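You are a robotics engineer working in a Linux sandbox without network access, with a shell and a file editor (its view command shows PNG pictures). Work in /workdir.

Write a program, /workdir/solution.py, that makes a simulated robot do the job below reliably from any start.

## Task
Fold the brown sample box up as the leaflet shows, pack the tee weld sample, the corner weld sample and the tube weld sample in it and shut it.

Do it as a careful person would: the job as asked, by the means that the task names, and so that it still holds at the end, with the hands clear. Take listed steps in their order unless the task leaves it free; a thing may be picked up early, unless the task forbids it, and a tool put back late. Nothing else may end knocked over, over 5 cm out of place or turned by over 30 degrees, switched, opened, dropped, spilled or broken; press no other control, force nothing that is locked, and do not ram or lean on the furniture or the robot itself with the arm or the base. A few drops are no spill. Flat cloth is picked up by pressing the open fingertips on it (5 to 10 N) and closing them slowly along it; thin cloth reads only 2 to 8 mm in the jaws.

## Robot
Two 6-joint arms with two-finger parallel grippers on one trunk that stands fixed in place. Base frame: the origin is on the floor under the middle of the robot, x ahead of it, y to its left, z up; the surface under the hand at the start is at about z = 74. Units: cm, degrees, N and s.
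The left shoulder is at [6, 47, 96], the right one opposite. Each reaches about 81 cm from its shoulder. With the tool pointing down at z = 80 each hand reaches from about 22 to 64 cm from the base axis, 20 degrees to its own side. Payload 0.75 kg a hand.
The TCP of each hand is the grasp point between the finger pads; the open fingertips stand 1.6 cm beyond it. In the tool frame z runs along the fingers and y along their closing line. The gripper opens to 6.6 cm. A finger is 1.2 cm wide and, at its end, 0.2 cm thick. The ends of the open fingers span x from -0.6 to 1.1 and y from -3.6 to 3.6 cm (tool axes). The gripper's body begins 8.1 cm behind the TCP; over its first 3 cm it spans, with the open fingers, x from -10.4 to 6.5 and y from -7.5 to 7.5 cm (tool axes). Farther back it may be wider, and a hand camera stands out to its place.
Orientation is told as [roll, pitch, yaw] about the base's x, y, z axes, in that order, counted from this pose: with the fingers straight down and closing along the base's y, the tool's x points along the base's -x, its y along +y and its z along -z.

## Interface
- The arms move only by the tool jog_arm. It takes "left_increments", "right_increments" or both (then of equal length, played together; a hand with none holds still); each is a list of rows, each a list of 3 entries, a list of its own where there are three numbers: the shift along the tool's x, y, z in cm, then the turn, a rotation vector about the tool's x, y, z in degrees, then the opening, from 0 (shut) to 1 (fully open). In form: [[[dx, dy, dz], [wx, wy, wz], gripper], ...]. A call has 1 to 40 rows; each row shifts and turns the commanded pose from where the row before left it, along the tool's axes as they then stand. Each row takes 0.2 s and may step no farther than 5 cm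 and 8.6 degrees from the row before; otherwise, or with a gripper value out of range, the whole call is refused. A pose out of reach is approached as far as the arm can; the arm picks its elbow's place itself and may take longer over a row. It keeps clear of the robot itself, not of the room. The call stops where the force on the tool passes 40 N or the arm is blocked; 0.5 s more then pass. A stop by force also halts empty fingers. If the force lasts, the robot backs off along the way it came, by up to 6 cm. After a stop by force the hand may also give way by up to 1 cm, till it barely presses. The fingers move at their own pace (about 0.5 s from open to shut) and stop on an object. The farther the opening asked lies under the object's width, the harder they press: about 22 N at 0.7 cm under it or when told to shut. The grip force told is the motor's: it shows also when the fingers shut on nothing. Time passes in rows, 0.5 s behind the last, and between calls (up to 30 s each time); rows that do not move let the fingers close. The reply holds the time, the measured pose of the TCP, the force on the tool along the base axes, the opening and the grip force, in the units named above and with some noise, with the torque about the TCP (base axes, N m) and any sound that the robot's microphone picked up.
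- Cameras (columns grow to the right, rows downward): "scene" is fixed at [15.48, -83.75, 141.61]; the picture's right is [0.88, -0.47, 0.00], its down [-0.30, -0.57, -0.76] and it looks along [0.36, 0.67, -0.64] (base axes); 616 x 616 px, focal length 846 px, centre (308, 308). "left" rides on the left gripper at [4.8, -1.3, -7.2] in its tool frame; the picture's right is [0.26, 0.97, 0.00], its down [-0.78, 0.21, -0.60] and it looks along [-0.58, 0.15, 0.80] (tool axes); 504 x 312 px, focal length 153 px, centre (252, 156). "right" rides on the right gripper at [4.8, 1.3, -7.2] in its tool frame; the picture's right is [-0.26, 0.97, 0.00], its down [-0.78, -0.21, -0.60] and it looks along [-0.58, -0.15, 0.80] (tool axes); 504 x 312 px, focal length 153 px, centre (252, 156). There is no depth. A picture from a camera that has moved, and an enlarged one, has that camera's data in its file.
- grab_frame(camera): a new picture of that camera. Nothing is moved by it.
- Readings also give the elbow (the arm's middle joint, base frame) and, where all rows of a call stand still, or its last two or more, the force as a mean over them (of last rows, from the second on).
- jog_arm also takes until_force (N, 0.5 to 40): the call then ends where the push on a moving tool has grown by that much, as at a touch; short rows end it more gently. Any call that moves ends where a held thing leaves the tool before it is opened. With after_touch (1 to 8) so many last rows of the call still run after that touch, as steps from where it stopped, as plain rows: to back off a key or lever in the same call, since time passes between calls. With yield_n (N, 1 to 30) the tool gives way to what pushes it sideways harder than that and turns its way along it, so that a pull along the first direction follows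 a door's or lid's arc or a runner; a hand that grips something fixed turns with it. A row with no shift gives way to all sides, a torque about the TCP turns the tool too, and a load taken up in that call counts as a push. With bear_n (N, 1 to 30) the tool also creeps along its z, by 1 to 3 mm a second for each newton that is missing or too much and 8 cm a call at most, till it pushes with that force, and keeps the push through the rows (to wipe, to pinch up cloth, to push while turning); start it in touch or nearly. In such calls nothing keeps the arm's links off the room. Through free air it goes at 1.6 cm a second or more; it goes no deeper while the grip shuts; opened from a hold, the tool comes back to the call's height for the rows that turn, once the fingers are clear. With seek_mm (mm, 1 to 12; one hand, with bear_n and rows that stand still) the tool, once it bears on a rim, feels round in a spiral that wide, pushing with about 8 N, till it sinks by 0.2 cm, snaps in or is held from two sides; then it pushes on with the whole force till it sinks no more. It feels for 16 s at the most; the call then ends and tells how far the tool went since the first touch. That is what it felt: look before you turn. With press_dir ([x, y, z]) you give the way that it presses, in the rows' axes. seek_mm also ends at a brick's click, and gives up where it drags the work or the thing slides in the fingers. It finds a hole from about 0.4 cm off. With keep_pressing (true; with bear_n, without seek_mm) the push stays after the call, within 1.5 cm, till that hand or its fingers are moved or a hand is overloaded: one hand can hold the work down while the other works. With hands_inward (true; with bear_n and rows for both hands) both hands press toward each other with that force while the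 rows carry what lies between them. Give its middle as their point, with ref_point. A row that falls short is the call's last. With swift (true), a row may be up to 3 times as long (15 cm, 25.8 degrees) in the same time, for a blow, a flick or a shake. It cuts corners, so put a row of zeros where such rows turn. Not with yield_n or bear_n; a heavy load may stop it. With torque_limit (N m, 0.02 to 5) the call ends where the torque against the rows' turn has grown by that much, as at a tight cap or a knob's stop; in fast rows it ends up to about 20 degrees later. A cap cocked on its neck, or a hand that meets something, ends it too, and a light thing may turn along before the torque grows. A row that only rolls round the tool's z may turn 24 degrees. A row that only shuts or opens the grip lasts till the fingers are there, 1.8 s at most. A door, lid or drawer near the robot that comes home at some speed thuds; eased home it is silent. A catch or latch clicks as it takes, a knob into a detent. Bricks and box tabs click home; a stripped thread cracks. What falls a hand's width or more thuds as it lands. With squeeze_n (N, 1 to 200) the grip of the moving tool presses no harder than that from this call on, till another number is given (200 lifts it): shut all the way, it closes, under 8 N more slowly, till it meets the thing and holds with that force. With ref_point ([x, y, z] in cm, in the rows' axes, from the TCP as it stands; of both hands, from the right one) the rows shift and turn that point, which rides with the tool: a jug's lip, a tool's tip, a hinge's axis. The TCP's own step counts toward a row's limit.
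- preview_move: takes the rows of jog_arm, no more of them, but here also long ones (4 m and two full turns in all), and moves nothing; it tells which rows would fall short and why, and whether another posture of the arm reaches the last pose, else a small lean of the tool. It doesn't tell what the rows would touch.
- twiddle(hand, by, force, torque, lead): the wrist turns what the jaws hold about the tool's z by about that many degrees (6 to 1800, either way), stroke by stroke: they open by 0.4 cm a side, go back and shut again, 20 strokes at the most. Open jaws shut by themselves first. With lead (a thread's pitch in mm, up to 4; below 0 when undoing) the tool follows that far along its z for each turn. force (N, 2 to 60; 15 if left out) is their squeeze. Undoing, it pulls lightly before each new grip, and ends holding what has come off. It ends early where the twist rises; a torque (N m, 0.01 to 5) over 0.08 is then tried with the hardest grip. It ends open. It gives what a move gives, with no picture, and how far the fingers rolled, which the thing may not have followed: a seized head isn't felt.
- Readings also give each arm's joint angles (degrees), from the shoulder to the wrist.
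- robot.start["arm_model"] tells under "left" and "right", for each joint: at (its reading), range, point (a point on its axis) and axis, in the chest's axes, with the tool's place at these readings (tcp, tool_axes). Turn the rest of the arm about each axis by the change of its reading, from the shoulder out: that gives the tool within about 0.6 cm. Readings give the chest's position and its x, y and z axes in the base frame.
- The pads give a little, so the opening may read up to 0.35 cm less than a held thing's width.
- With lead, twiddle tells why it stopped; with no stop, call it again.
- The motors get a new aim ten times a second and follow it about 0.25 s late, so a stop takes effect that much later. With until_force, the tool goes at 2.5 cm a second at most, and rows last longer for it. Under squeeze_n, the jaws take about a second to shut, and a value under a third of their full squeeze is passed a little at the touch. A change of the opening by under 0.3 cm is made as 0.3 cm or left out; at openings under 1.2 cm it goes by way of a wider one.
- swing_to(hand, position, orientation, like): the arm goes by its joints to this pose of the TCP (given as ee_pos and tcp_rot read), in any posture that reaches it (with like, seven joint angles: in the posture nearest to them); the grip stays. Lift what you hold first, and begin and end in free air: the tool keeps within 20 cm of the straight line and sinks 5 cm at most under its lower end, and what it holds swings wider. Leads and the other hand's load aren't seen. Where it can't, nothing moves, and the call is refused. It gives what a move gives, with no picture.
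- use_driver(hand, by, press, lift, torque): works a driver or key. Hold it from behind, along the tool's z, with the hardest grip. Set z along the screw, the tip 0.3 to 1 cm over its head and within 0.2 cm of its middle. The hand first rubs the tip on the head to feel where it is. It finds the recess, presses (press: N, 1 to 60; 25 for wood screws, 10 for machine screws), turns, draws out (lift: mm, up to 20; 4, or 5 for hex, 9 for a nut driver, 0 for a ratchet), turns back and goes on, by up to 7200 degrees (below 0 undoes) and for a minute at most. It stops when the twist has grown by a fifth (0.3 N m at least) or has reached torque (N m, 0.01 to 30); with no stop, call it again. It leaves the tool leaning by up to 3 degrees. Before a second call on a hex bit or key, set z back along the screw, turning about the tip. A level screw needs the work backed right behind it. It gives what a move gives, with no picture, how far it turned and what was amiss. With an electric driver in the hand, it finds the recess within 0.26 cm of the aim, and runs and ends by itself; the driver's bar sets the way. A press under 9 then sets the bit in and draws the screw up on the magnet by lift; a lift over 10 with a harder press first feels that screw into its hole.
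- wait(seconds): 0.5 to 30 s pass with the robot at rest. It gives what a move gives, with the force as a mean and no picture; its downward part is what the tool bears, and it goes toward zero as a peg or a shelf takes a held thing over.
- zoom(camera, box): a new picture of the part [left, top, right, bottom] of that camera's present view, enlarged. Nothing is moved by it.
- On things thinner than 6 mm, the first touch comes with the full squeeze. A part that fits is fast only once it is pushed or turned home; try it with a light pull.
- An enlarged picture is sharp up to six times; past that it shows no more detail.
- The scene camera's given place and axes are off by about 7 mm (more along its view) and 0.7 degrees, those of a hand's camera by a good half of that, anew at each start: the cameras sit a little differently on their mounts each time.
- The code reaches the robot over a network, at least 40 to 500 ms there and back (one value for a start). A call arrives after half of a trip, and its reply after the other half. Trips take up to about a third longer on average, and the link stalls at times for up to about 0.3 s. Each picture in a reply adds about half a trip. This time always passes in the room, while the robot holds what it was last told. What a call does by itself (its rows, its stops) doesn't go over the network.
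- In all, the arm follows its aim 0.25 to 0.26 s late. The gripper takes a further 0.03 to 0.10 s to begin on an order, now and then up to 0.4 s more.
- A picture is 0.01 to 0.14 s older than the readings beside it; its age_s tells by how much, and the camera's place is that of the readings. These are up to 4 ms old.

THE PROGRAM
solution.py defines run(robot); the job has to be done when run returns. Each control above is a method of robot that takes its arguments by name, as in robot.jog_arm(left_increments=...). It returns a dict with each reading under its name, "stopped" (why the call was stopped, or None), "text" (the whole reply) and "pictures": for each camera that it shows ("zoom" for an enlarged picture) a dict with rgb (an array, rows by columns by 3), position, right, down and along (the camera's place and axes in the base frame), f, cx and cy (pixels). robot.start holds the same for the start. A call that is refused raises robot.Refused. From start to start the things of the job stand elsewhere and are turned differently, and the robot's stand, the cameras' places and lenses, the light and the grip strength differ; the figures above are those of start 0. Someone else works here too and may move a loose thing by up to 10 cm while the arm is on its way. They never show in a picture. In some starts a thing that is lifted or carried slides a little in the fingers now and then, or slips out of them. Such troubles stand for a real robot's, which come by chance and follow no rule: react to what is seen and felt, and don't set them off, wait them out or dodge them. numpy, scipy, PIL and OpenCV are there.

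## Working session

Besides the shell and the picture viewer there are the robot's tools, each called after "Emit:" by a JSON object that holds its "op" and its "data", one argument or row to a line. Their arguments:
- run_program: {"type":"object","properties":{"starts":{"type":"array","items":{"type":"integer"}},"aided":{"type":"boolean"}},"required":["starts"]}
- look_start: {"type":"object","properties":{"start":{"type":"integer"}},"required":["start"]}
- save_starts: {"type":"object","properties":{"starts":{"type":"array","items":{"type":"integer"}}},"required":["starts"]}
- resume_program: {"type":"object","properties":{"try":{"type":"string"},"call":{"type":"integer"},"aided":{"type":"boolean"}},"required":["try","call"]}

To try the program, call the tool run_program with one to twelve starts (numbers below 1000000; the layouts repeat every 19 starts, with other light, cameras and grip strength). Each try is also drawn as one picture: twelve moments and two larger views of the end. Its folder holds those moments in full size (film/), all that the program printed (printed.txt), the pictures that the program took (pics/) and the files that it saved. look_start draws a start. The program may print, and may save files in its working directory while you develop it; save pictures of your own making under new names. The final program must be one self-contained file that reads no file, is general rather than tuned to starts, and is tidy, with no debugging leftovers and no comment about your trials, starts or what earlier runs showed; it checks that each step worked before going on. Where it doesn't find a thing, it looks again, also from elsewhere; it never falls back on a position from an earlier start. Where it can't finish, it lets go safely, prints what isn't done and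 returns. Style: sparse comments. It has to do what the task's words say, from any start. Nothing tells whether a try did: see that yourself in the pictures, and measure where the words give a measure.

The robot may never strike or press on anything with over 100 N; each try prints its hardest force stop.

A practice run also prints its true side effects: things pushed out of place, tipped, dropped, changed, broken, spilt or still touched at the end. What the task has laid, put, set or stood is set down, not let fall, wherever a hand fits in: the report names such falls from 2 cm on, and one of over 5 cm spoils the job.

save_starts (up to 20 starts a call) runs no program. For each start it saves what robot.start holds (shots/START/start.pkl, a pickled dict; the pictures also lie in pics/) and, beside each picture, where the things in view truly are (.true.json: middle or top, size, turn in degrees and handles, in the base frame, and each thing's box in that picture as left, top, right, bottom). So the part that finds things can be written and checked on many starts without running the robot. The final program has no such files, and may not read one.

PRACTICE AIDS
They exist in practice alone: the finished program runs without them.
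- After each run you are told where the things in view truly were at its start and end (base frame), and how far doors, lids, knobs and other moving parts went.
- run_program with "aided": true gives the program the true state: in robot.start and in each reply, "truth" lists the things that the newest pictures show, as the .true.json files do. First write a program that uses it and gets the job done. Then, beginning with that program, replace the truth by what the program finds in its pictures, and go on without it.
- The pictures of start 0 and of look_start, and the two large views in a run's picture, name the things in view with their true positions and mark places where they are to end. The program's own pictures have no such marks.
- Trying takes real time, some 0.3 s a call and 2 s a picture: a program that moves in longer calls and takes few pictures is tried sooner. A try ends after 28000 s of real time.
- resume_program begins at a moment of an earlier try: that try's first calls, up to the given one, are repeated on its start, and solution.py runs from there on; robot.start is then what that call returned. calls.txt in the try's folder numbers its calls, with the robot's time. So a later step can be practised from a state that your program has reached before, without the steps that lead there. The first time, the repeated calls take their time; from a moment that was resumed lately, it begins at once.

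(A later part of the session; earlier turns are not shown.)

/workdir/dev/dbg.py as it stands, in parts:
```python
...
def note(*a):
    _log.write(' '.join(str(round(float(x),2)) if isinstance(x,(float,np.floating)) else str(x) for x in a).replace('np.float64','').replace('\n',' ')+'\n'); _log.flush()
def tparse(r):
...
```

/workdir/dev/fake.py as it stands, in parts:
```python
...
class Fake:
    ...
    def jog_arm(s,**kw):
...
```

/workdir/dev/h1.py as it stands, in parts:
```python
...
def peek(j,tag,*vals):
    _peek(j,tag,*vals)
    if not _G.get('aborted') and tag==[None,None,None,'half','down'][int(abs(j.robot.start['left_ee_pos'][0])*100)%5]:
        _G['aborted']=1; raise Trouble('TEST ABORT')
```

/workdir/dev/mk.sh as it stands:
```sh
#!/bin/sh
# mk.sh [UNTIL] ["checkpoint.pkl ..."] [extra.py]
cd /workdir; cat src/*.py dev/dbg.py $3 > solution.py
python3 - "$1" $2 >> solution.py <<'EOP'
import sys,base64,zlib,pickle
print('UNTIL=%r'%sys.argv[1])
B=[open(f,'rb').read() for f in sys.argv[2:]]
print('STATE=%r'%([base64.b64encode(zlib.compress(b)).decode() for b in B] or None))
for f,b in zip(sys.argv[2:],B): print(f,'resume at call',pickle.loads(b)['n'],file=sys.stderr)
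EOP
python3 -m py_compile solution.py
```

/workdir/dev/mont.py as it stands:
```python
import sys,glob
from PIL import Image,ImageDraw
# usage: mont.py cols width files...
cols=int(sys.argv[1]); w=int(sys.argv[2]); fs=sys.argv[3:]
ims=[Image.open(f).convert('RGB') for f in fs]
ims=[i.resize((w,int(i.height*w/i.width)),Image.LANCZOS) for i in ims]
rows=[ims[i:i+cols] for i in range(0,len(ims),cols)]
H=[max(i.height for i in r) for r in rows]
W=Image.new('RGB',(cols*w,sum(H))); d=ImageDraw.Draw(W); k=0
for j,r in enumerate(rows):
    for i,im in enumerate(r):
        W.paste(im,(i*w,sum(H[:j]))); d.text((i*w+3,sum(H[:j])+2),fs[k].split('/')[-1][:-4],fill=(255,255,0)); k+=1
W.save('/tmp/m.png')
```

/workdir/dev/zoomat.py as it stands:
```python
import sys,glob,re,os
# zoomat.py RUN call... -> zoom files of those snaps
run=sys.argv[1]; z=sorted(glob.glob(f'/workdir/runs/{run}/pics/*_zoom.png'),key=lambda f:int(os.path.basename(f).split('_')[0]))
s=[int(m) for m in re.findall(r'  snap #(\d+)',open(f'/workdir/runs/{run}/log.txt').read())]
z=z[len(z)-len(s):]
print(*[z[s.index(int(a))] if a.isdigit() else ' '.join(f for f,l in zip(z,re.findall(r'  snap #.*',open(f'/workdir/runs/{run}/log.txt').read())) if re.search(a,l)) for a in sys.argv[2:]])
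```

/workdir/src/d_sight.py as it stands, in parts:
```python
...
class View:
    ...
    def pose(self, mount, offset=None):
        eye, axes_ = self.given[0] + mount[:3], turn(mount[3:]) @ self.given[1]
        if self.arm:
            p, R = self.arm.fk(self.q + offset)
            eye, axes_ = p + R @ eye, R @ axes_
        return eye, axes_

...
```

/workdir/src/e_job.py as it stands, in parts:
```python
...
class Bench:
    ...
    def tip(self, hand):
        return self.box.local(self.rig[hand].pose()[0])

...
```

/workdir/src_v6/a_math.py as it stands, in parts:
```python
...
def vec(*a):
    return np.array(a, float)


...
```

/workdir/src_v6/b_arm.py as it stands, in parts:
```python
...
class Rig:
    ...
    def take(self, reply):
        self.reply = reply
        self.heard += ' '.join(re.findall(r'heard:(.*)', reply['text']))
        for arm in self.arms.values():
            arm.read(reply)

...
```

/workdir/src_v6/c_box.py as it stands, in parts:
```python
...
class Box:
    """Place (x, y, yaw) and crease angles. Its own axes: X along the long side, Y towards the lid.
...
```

```bash
cd /workdir && for r in runs/099_* runs/104_*; do echo -n "$(basename $r): "; grep -E -A4 " down \[.*\] [-0-9.]+ ls" $r/log.txt | grep -E "down|closed|SOUND" | head -5 | sed -E 's/.*snap #([0-9]+) t=[0-9]+ (down|closed) ([^l]*) ls.*/#\1 \2 \3;/; s/.*SOUND.*/click;/' | tr -s ' ' | tr -d '\n' | cut -c1-150; echo; done | grep -v '^$' | head -30; cat src/b_arm.py | sed -n 95,223p
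```

```text
099_start69: #331 down [ 0.29 -0.04 -0.04] -0.11;#362 down [ 0.34 0.28 -0.05] 0.06;#364 closed 0.88 [ 0.4 0.18 -0.14];click;
099_start70: #407 down [0.61 0.23 0.16] 0.0;#409 closed 0.87 [ 0.63 0.12 -0.18];click;
099_start71: #363 down [ 0.01 0.08 -0.38] 0.08;#365 closed 0.86 [-0.01 -0.14 -0.27];click;
099_start72: #323 down [ 0.05 0.07 -0.2 ] 0.1;#325 closed 0.82 [ 0.04 -0.21 -0.38];click;
099_start73: #313 down [ 0.09 0.24 -0.01] 0.1;#315 closed 0.88 [ 0.07 0.03 -0.31];click;
099_start74: #272 down [ 0.42 0.06 -0.06] 0.05;#274 closed 0.85 [ 0.6 -0.07 -0.14];click;
099_start75: #341 down [0.14 0.06 0.06] 0.13;#343 closed 0.82 [ 0.02 -0.18 0.01];click;
099_start76: #362 down [ 0.04 -0.16 0.23] 0.15;#364 closed 0.84 [-0.03 -0.44 0.27];click;
099_start77: #286 down [ 0.04 -0.05 0.36] 0.13;#288 down [ 0.05 -0.03 -0.11] 0.09;#290 closed 0.88 [ 0.24 -0.3 -0.26];click;
099_start78: #253 down [0.39 0.1 0.16] -0.08;#284 down [-0.12 0.26 0.22] 0.08;#286 closed 1.22 [-0.03 0.22 0.38];click;
099_start79: #271 down [ 0.08 0.27 -0.04] 0.07;#273 closed 0.86 [ 0.04 0.02 -0.17];click;
099_start80: #351 down [ 0.26 -0.25 -0.12] -0.12;#353 closed 0.84 [ 0.22 -0.38 -0.21];click;
104_start200: #288 down [0.16 0.11 0.1 ] -0.49;#290 closed 0.84 [0.16 0.15 0.18];click;
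104_start201: #270 down [ 0.1 0.03 -0.3 ] -0.21;#272 closed 0.85 [ 0.11 -0.04 -0.2 ];click;
104_start202: #301 down [ 0.09 -0.02 -0.19] 0.04;#303 closed 0.83 [ 0.11 -0.2 -0.23];click;
104_start203: #330 down [0.2 0.06 0.04] 0.04;#332 closed 0.86 [ 0.24 -0.09 -0.22];click;
104_start204: #370 down [ 0.14 0.01 -0.25] 0.05;#372 closed 0.84 [ 0.13 -0.2 -0.15];click;
104_start205: #311 down [ 0.08 -0.03 0.03] 0.08;#313 closed 0.86 [ 0.04 -0.25 -0.2 ];click;
104_start206: #279 down [0.2 0.04 0.02] 0.12;#281 closed 0.88 [ 0.15 -0.22 -0.19];click;
104_start207: #272 down [0.26 0.18 0.19] 0.08;#274 closed 0.87 [ 0.24 -0.03 -0.15];click;
104_start208: #296 down [-0.14 0.05 0.17] 0.08;#298 closed 0.85 [-0.1 -0.15 0.01];click;
104_start209: #352 down [-0. -0.03 0.08] 0.13;#354 closed 0.87 [-0.1 -0.27 -0.23];click;
104_start210: #282 down [ 0.39 0.09 -0.05] 0.17;#284 closed 2.38 [ 0.13 0.33 -0.32];#315 down [ 0.39 -0.28 -0.22] 0.27;#317 closed 3.37 [ 0.22 0.25 -0.32];#347 down
104_start211: #268 down [ 0.36 0.12 -0.03] 0.15;#270 closed 0.86 [ 0.38 -0.09 -0.05];click;

    def trail(self, q):
        """How far the command has to lead the joints, for their weight and for their friction on the present heading."""
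        elbow, wrist, R = self.chain(q)
        load = (1.5 * (elbow - self.shoulder) + wrist - elbow + 5 * R[:, 2]) @ rz(q[0])[:, 0] / 40 - 1.37
        sag = vec(0, -1.15 - 0.7 * load, -0.45, np.cross(R[:, 2], UP) @ (wrist - elbow) / 21, 0, 0)
        return sag + self.drift + (FRICTION + vec(0, 0.5 * load, 0, 0, 0, 0)) * self.heading

    def orders(self, path, gently=False):
        """The poses to command for a path, with the joints' sag, friction and give made up for."""
        q, out = self.q, []
        for p, R, grip, push in path:
            want = self.ik(p, R, q + self.offset)
            bend = self.give(want, push) if push.any() else np.zeros(6)
            want = want - self.offset
            drive = want - q + (bend - self.bend) * (np.abs(want - q) < 0.03) * ((FRICTION < 0.3) | (np.linalg.norm(push) > 8))
            swing = 0.25 if gently else 2
            self.heading = np.clip(self.heading + np.clip(drive / 0.06, -swing, swing), -1, 1)
            q, self.bend, self.push, self.goal, self.grip = want, bend, push, (p, R), grip
            P, Q = self.fk(q + bend + self.trail(q))
            out.append((P - Q @ TIP, Q, grip))
        return out

    def rows(self, orders):
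        out = []
        for P, Q, grip in orders:
            p, R = self.cmd
            out.append([(R.T @ (P - p)).tolist(), turn_of(R.T @ Q).tolist(), float(grip)])
            self.cmd = (P, Q)
        return out

    def resume(self):
        self.cmd, self.goal, self.heading = self.told, self.pose(), np.zeros(6)
        self.push, self.bend = np.zeros(3), np.zeros(6)

    def lag(self):
        q = self.ik(self.cmd[0] + self.cmd[1] @ TIP, self.cmd[1], self.q)
        return np.zeros(6) if q is None else q - self.q

    def learn_sag(self, before):
        moved = (np.abs(self.q - before) > 1.0) & (np.abs(self.heading) > 0.99)
        self.drift = self.drift + 0.4 * moved * np.clip(self.lag() - self.trail(self.q), -1, 1)


class Rig:
    def __init__(self, robot):
        self.robot = robot
        self.arms = {h: Arm(h, robot.start) for h in HANDS}
        self.reply, self.heard, self.carrying, self.adrift = robot.start, '', None, False

    def __getitem__(self, hand):
        return self.arms[hand]

    def take(self, reply):
        self.reply = reply
        self.heard += ' '.join(re.findall(r'heard:(.*)', reply['text']))
        for arm in self.arms.values():
            arm.read(reply)

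    def move(self, ways, step=1.5, spin=6., free=False, rest=0, **options):
        """Moves the hands together through their waypoints (p, R, opening, push); None keeps a value."""
        last = {h: (*self[h].goal, self[h].grip, self[h].push) for h in ways}
        paths = {h: [] for h in ways}
        for k in range(max(map(len, ways.values()))):
            ends, n = {}, 1
            for h, way in ways.items():
                point = tuple(way[k]) if k < len(way) else ()
                ends[h] = [old if new is None else new for old, new in zip(last[h], (point + (None,) * 4))]
                n = max(n, int(np.ceil(max(np.linalg.norm(ends[h][0] - last[h][0]) / step,
                                           np.linalg.norm(turn_of(last[h][1].T @ ends[h][1])) / spin,
                                           np.linalg.norm(ends[h][3] - last[h][3]) / 3))))
            for h, (P, Q, G, F) in ends.items():
                p, R, g, f = last[h]
                w = turn_of(R.T @ Q)
                paths[h] += [(p + (P - p) * t, R @ turn(w * t), g + (G - g) * t, f + (F - f) * t)
                             for t in np.arange(1, n + 1) / n]
                last[h] = (P, Q, G, F)
        return self.play({h: path + path[-1:] * rest for h, path in paths.items()}, free, **options)

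    def play(self, paths, free=False, gently=False, **options):
        before = {h: self[h].q for h in paths}
        if any(np.isnan(self[h].solve(*map(np.array, list(zip(*path))[:2]))).any() for h, path in paths.items()):
            raise Trouble('a hand cannot reach that far')
        orders = {h: self[h].orders(path, gently) for h, path in paths.items()}
        while any(orders.values()):
            standing = {h: (*self[h].cmd, self[h].grip) for h in HANDS}
            try:
                self.take(self.robot.jog_arm(**{h + '_increments': self[h].rows(todo[:40]) for h, todo in orders.items()}, **options))
            except self.robot.Refused as refusal:
                for h in HANDS:
                    self[h].cmd, self[h].goal = standing[h][:2], self[h].pose()
                raise Trouble('a move was refused: %s' % refusal)
            stop = self.reply['stopped']
            if stop and 'left the tool' in stop and not self.carrying:
                orders = self.catch_up(orders, standing, int(re.search(r'row (\d+)', stop).group(1)) - 1)
            elif stop or 'out of reach' in self.reply['text']:
                for arm in self.arms.values():
                    arm.resume()
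                self.adrift = not stop
                raise Trouble('a hand was stopped: %s' % (stop or 'out of reach'))
            else:
                orders = {h: todo[40:] for h, todo in orders.items()}
        for h in paths if free else ():
            self[h].learn_sag(before[h])

    def catch_up(self, orders, standing, done):
        """The orders left after a stop, which has set both commands to the measured poses."""
        count = len(next(iter(orders.values()))) - done
        rest = {h: orders[h][done:] if h in orders else [standing[h]] * count for h in HANDS}
        for h, todo in rest.items():
            (p, R), (P, Q, grip) = self[h].told, todo[0]
            self[h].cmd = (p, R)
            todo[:0] = [(p + (P - p) * t, R @ turn(turn_of(R.T @ Q) * t), grip) for t in (0.25, 0.5, 0.75)]
        return rest

    def restate(self):
        """Gives the commanded poses anew, which are not known after a move has fallen short."""
        for h, arm in self.arms.items():
            turned = Rotation.from_matrix(arm.cmd[1] @ DOWN).as_euler('xyz', degrees=True)
            try:
                self.take(self.robot.swing_to(hand=h, position=arm.cmd[0].tolist(), orientation=turned.tolist(), like=list(self.reply[h + '_joint angles'])))
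            except self.robot.Refused:
                return
        self.adrift = False

    def wait(self, seconds):
        self.take(self.robot.wait(seconds=seconds))
```

```bash
cd /workdir && for r in runs/104_*; do grep -q "STEP shut" $r/log.txt && { echo "$(basename $r): $(sed -n '/STEP shut the lid 0/,$p' $r/log.txt | grep share | head -1 | sed 's/np.float64//; s/\([0-9]\.[0-9][0-9]\)[0-9]*/\1/')"; sed -n '/STEP shut the lid 0/,$p' $r/log.txt | grep -E "snap.* (ready|pushed|in|down) " | head -4 | sed -E 's/.*t=[0-9]+ //; s/ (lw|rw)=[0-9/-]+//g; s/\[ ?3[0-9.]+ +[-0-9. ]+\] err/err/; s/ +/ /g; s/^/    /'; }; done; python3 dev/zoomat.py 104_start204 568 570 572 575
```

```text
104_start201: share ((2.57), 'right', (315, 20, -90), (180, -15))
    ready bw=92/91 lid=63/64 fl=60/60 err[ 0.2 -0.1 -0.1]
    pushed [ 0.27 0.03 -0.04] bw=92/83 lid=63/72 fl=60/104 err[-0.2 -0.3 0.9]
    in [ 0.18 -0.16 -0.36] [0.37 0.99 0.49] bw=92/91 lid=63/93 fl=60/87 err[ 0.2 -1.1 0.9]
    down bw=92/89 lid=63/95 fl=60/85 err[-0. -0.6 0.9]
104_start202: share ((2.12), 'right', (315, 20, -90), (180, -15))
    ready bw=91/91 lid=68/67 fl=64/63 err[-0.1 0.4 -0.1]
    pushed [ 0.4 -0.23 -0.38] bw=91/84 lid=68/74 fl=64/102 err[-0.8 -0. -0.1]
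    in [0.13 0.75 0.28] [-0.64 0.54 -1.24] bw=91/90 lid=68/94 fl=64/86 err[-0. -0.5 1.9]
    down bw=91/87 lid=68/96 fl=64/83 err[-0.1 -0.1 1.9]
104_start203: share ((2.36), 'right', (135, 20, -90), (180, -15))
    ready bw=90/91 lid=62/61 fl=59/59 err[ 0.3 0.2 -0.1]
    pushed [0.28 0.11 0.1 ] bw=90/84 lid=62/68 fl=59/114 err[ 0.2 0.3 -1.1]
    in [ 0.37 -0.38 -0.49] [0.19 0.12 0.57] bw=90/84 lid=62/79 fl=59/105 err[ 0.1 0.2 -1.1]
    down bw=90/87 lid=62/96 fl=59/83 err[ 0.4 -0.2 -0.1]
104_start204: share ((2.57), 'right', (315, 20, -90), (180, -15))
    ready bw=85/91 lid=70/63 fl=61/62 err[ 0. -0. -1.3]
    pushed [ 0.2 -0.22 -0.12] bw=85/84 lid=70/71 fl=61/106 err[-0.3 -0. -1.3]
    in [ 0.21 -0.39 -0.5 ] [0.47 0.92 0.98] bw=85/84 lid=70/75 fl=61/101 err[-0.5 -0.1 -0.3]
    down bw=85/85 lid=70/81 fl=61/101 err[3.4 5.9 0.7] TILT 14
104_start206: share ((2.30), 'right', (315, 20, -90), (180, -15))
    ready bw=92/91 lid=65/64 fl=63/62 err[0.5 0.4 0.1]
    pushed [ 0.41 -0.27 -0.4 ] bw=92/83 lid=65/72 fl=63/104 err[-0.1 0.2 0.1]
    in [ 0. -0.03 -0.19] [-0.56 1.02 -1.16] bw=92/91 lid=65/93 fl=63/87 err[ 0.5 -0.6 0.1]
    down bw=92/87 lid=65/96 fl=63/83 err[0.4 0.1 0.1]
104_start207: share ((2.16), 'right', (315, 20, -90), (180, 0))
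    ready bw=92/91 lid=65/65 fl=60/60 err[-0.1 -0.7 -1.3]
    pushed [ 0.11 -0.26 -0.3 ] bw=92/85 lid=65/71 fl=60/103 err[-0.5 -0.9 -0.3]
    in [0.09 0.67 0.21] [-0.57 0.41 -1.03] bw=92/91 lid=65/93 fl=60/86 err[-0.4 -1.2 1.7]
    down bw=92/87 lid=65/96 fl=60/82 err[-0.5 -1.1 1.7]
104_start208: share ((2.54), 'right', (315, 20, -90), (180, 0))
    ready bw=91/91 lid=64/64 fl=66/66 err[-0.6 -0.3 0.3]
    pushed [-0.02 -0.17 -0.12] bw=91/84 lid=64/71 fl=66/104 err[-1. -0.5 1.3]
    in [ 0.22 0.45 -0.04] [-0.09 0.96 -1.09] bw=91/90 lid=64/94 fl=66/89 err[-1.2 -1.3 1.3]
    down bw=91/88 lid=64/95 fl=66/84 err[-1.3 -1. 1.3]
104_start209: share ((2.54), 'right', (315, 20, -90), (180, 0))
    ready bw=86/91 lid=67/61 fl=61/63 err[ 0.7 -0.5 -0.8]
    pushed [ 0.26 -0.04 -0.13] bw=86/84 lid=67/69 fl=61/107 err[ 0.3 -0.8 1.2]
    in [ 0.03 0.02 -0.15] [-0.43 0.4 -1.28] bw=86/90 lid=67/93 fl=61/87 err[ 0.9 -1.4 2.2]
    down bw=86/87 lid=67/96 fl=61/83 err[ 0.9 -1.4 2.2]
104_start211: share ((1.97), 'right', (315, 20, -90), (180, -15))
    ready bw=93/91 lid=61/63 fl=63/63 err[ 0.4 -0.2 -0.6]
    pushed [ 0.62 -0.17 -0.03] rbe=104/89 bw=93/83 lid=61/72 fl=63/105 err[ 0. -0.3 -1.6]
    in [ 0.61 -0.33 -0.44] [0.31 0.61 0.93] rbe=104/89 bw=93/84 lid=61/77 fl=63/102 err[-0.1 -0.4 -1.6]
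    down bw=93/88 lid=61/96 fl=63/84 err[ 0.3 -0.6 -1.6]
/workdir/runs/104_start204/pics/596_zoom.png /workdir/runs/104_start204/pics/598_zoom.png /workdir/runs/104_start204/pics/600_zoom.png /workdir/runs/104_start204/pics/603_zoom.png
```

View /tmp/m.png

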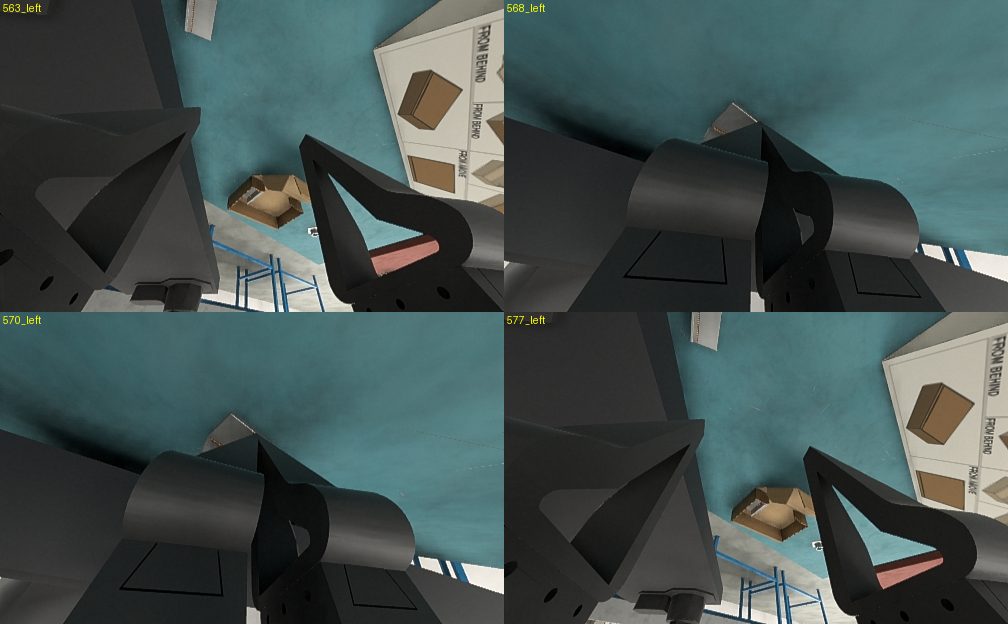

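```bash
cd /workdir && python3 dev/mont.py 2 560 $(python3 dev/zoomat.py 104_start204 568 570 572 575) && cat runs/104_start204/calls.txt | sed -n 569,577p | cut -c1-200
```

```text
569 851.1 s jog_arm
570 851.2 s zoom
571 854.6 s jog_arm
572 854.7 s zoom
573 857.1 s jog_arm
574 858.7 s jog_arm
575 858.8 s zoom
576 861.8 s jog_arm
577 867.4 s wait
```

View /tmp/m.png

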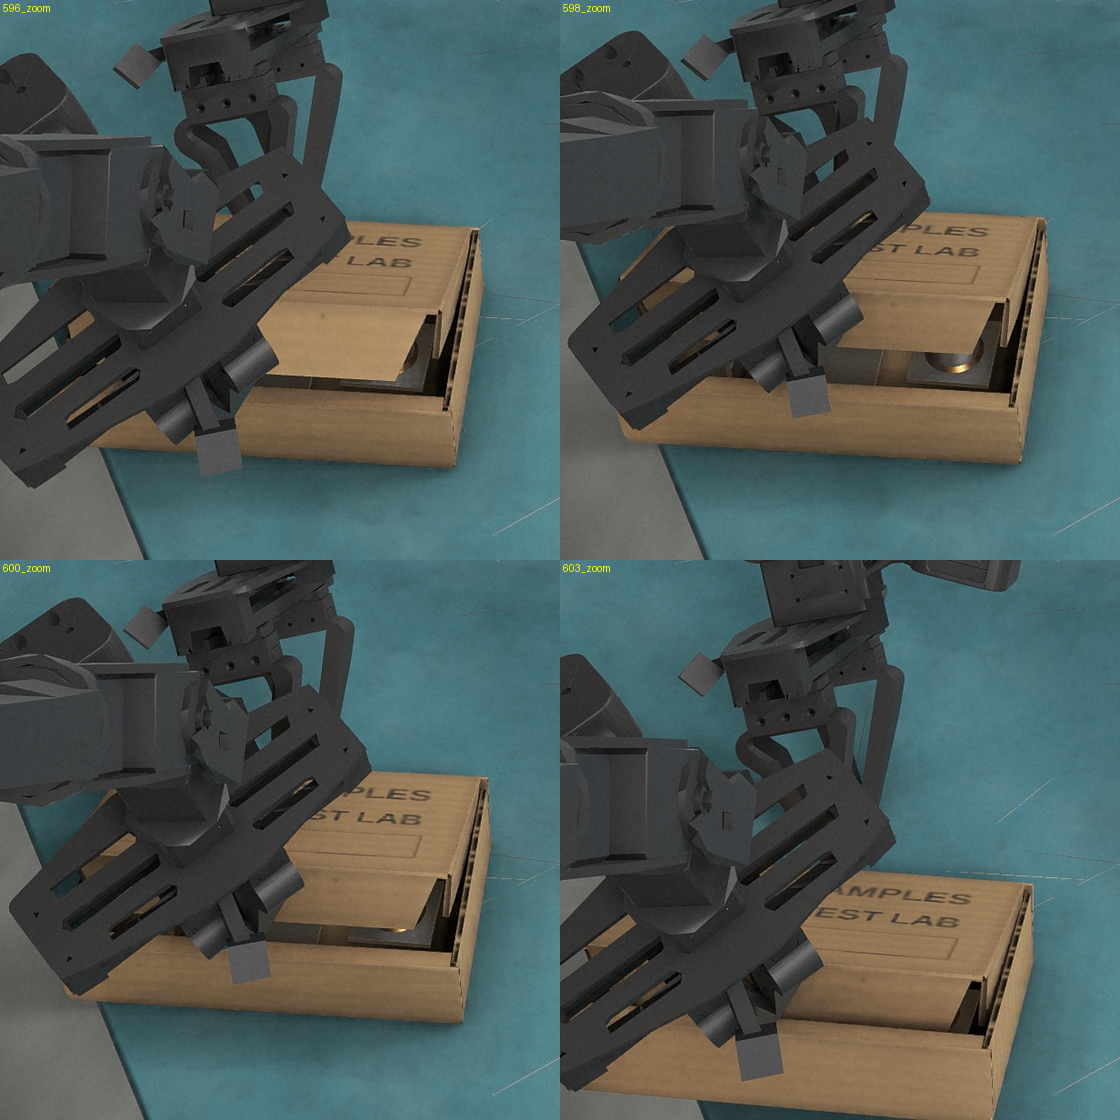

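```bash
cd /workdir && rm -rf src_v7 && cp -r src src_v7 && cat > dev/e31.py <<'EOF'
def experiment(j):
    r=j.robot; j.box=Box([39.4,-1.8,-47.8],j.box.angles)
    def raw(d=(0,0,0),w=(0,0,0),g=0,n=3,tag=''):
        a=j.rig['right']; R=a.pose()[1]; B=j.box.axes
        rows=[[list(R.T@B@vec(*d)/n),list(R.T@B@vec(*w)/n),g]]*n+[[[0,0,0],[0,0,0],g]]*2
        j.rig.take(r.jog_arm(right_increments=rows)); peek(j,tag,a.gap,j.tip('right'))
    peek(j,'start',j.rig['right'].gap,j.tip('right'))
    for k in range(5): raw((0,0,-0.6),tag='push')
    for k in range(2):
        raw(w=(0,10,0),tag='twist'); raw(w=(0,-10,0),tag='twist')
EOF
dev/mk.sh "" runs/104_start210/ck_raised.pkl dev/e31.py; sed -n 281,285p runs/104_start210/calls.txt
```

```text
281 462.2 s jog_arm
282 462.4 s zoom
283 464.8 s jog_arm
284 464.9 s zoom
285 467.9 s jog_armruns/104_start210/ck_raised.pkl resume at call 244
```

Emit:
{"op": "resume_program", "data": {
  "try": "104_start210",
  "call": 283,
  "aided": true
}}

```text
start 210: the program ran to its end; ended at 483 s after 19 calls; force stops 0; side effects: lab box is still touched; lab box front is still touched; lab box inner is still touched; lab box left back ear is still touched; picture: runs/105_start210/film.png
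truly, at the start (base frame, cm): brown sample box middle [37.8, 7.5, 74.1], turned -41.0 degrees; tee weld sample middle [42.0, 33.8, 75.0], turned -104.0 degrees; brown sample box inside top [37.9, 7.7, 74.3], turned -41.0 degrees; corner weld sample middle [32.4, 24.4, 75.0], turned 0.0 degrees; tube weld sample middle [49.0, -17.0, 75.0], turned 41.0 degrees; brown sample box left lid wing middle [40.0, 25.5, 74.1], turned to 0.0 degrees (shut 90.0, open 0.0); brown sample box left back ear middle [34.4, 20.5, 74.1], turned to 0.0 degrees (shut 90.0, open 0.0); brown sample box lid middle [47.5, 18.6, 74.1], turned to -0.0 degrees (shut 90.0, open 0.0); brown sample box lid flap middle [51.8, 23.7, 74.1], turned to 0.0 degrees (shut 90.0, open 0.0); sample box leaflet middle [61.2, 42.3, 87.3], turned -31.0 degrees; brown sample box back wall middle [42.8, 13.3, 74.1], turned to -0.0 degrees (shut 90.0, open 0.0); brown sample box left side middle [29.4, 14.8, 74.1], turned to 0.0 degrees (shut 90.0, open 0.0); brown sample box inner wall middle [29.8, -1.6, 74.1], turned to 0.0 degrees (shut 90.0, open 0.0); brown sample box right lid wing middle [55.2, 12.2, 74.1], turned to 0.0 degrees (shut 90.0, open 0.0); brown sample box wall top middle [31.3, 0.1, 74.1], turned to -0.0 degrees (shut 90.0, open 0.0); brown sample box left front ear middle [24.3, 9.0, 74.1], turned to -0.0 degrees (shut 90.0, open 0.0)
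truly, at the end (base frame, cm): brown sample box middle [39.6, -0.5, 74.1], turned -44.0 degrees; tee weld sample middle [42.2, 35.6, 75.0], turned -105.0 degrees; brown sample box inside top [39.8, -0.4, 74.3], turned -44.0 degrees; corner weld sample middle [29.7, 28.0, 75.0], turned -1.0 degrees; tube weld sample middle [52.9, -19.0, 75.0], turned 41.0 degrees; brown sample box left back ear middle [38.3, 8.0, 76.0], turned to 92.4 degrees (shut 90.0, open 0.0); brown sample box right front ear middle [40.8, -9.0, 76.0], turned to 89.9 degrees (shut 90.0, open 0.0); brown sample box front wall middle [35.7, -4.6, 76.1], turned to 90.6 degrees (shut 90.0, open 0.0); brown sample box inner wall middle [36.2, -4.1, 76.3], turned to 108.7 degrees (shut 90.0, open 0.0); brown sample box wall top middle [36.0, -4.3, 78.2], turned to 71.4 degrees (shut 90.0, open 0.0); brown sample box left side middle [33.1, 5.8, 76.1], turned to 91.9 degrees (shut 90.0, open 0.0); brown sample box back wall middle [44.9, 5.0, 74.1], turned to 0.3 degrees (shut 90.0, open 0.0); brown sample box right side middle [46.2, -6.8, 76.1], turned to 91.9 degrees (shut 90.0, open 0.0); brown sample box right back ear middle [48.2, -1.5, 76.0], turned to 92.8 degrees (shut 90.0, open 0.0); brown sample box lid middle [49.8, 10.2, 74.2], turned to -0.1 degrees (shut 90.0, open 0.0); brown sample box left lid wing middle [42.7, 17.3, 74.2], turned to 0.5 degrees (shut 90.0, open 0.0)
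truly, parts that move: brown sample box left lid wing turns from 90 (shut) to 0 (open) degrees: 0 at the start, 0 to 0.5 on the way, 0.5 at the end; brown sample box left back ear turns from 90 (shut) to 0 (open) degrees: 0 at the start, -64.9 to 172 on the way, 92.4 at the end; brown sample box lid turns from 90 (shut) to 0 (open) degrees: -0 at the start, -0.1 to 0.3 on the way, -0.1 at the end; brown sample box lid flap turns from 90 (shut) to 0 (open) degrees: 0 at the start, 0 to 0.4 on the way, 0.4 at the end; brown sample box back wall turns from 90 (shut) to 0 (open) degrees: -0 at the start, -0.3 to 0.6 on the way, 0.3 at the end; brown sample box left side turns from 90 (shut) to 0 (open) degrees: 0 at the start, 0 to 156 on the way, 91.9 at the end; brown sample box inner wall turns from 90 (shut) to 0 (open) degrees: 0 at the start, 0 to 114 on the way, 108.7 at the end; brown sample box right lid wing turns from 90 (shut) to 0 (open) degrees: 0 at the start, 0 to 0.6 on the way, 0.6 at the end
```

```bash
cd /workdir && sed -E 's/ (lfe|rfe|lbe|rbe)=[0-9/-]+//g' runs/105_start210/log.txt | cut -c1-170
```

```text
  snap #245 t=0 start 2.38 [ 1.95 -5.14  0.68] ls=93/92 rs=89/92 fw=54/87 wt=0/44 iw=0/110 [ 39.4  -1.8 -47.8] err[ 0.4 -0.6  0.2]
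  snap #247 t=467 push 2.38 [ 1.95 -5.14  0.67] ls=93/92 rs=89/92 fw=54/87 wt=0/43 iw=0/111 [ 39.4  -1.8 -47.8] err[ 0.4 -0.6  0.2]
  snap #249 t=469 push 2.35 [ 1.97 -5.09  0.64] ls=93/92 rs=89/92 fw=54/87 wt=0/42 iw=0/112 [ 39.4  -1.8 -47.8] err[ 0.4 -0.6  0.2]
  snap #251 t=471 push 2.31 [ 2.   -5.03  0.59] ls=93/92 rs=89/92 fw=54/91 wt=0/46 iw=0/111 [ 39.4  -1.8 -47.8] err[ 0.4 -0.7 -0.8]
  snap #253 t=473 push 0.88 [ 2.21 -5.08  0.59] ls=93/92 rs=89/92 fw=54/91 wt=0/69 iw=0/111 [ 39.4  -1.8 -47.8] err[ 0.  -1.  -2.8]
  snap #255 t=474 push 0.88 [ 2.23 -4.94  0.56] ls=93/92 rs=89/92 fw=54/91 wt=0/70 iw=0/110 [ 39.4  -1.8 -47.8] err[ 0.  -1.1 -2.8]
  snap #257 t=476 twist 0.88 [ 2.21 -4.79  0.66] ls=93/92 rs=89/92 fw=54/91 wt=0/71 iw=0/109 [ 39.4  -1.8 -47.8] err[-0.1 -1.1 -3.8]
  snap #259 t=478 twist 0.88 [ 2.31 -4.71  0.57] ls=93/92 rs=89/92 fw=54/91 wt=0/71 iw=0/109 [ 39.4  -1.8 -47.8] err[-0.2 -1.2 -3.8]
  snap #261 t=480 twist 0.88 [ 2.3  -4.58  0.66] ls=93/92 rs=89/92 fw=54/91 wt=0/71 iw=0/109 [ 39.4  -1.8 -47.8] err[-0.2 -1.3 -3.8]
  snap #263 t=482 twist 0.88 [ 2.38 -4.57  0.53] ls=93/92 rs=89/92 fw=54/91 wt=0/71 iw=0/109 [ 39.4  -1.8 -47.8] err[-0.2 -1.3 -3.8]
```

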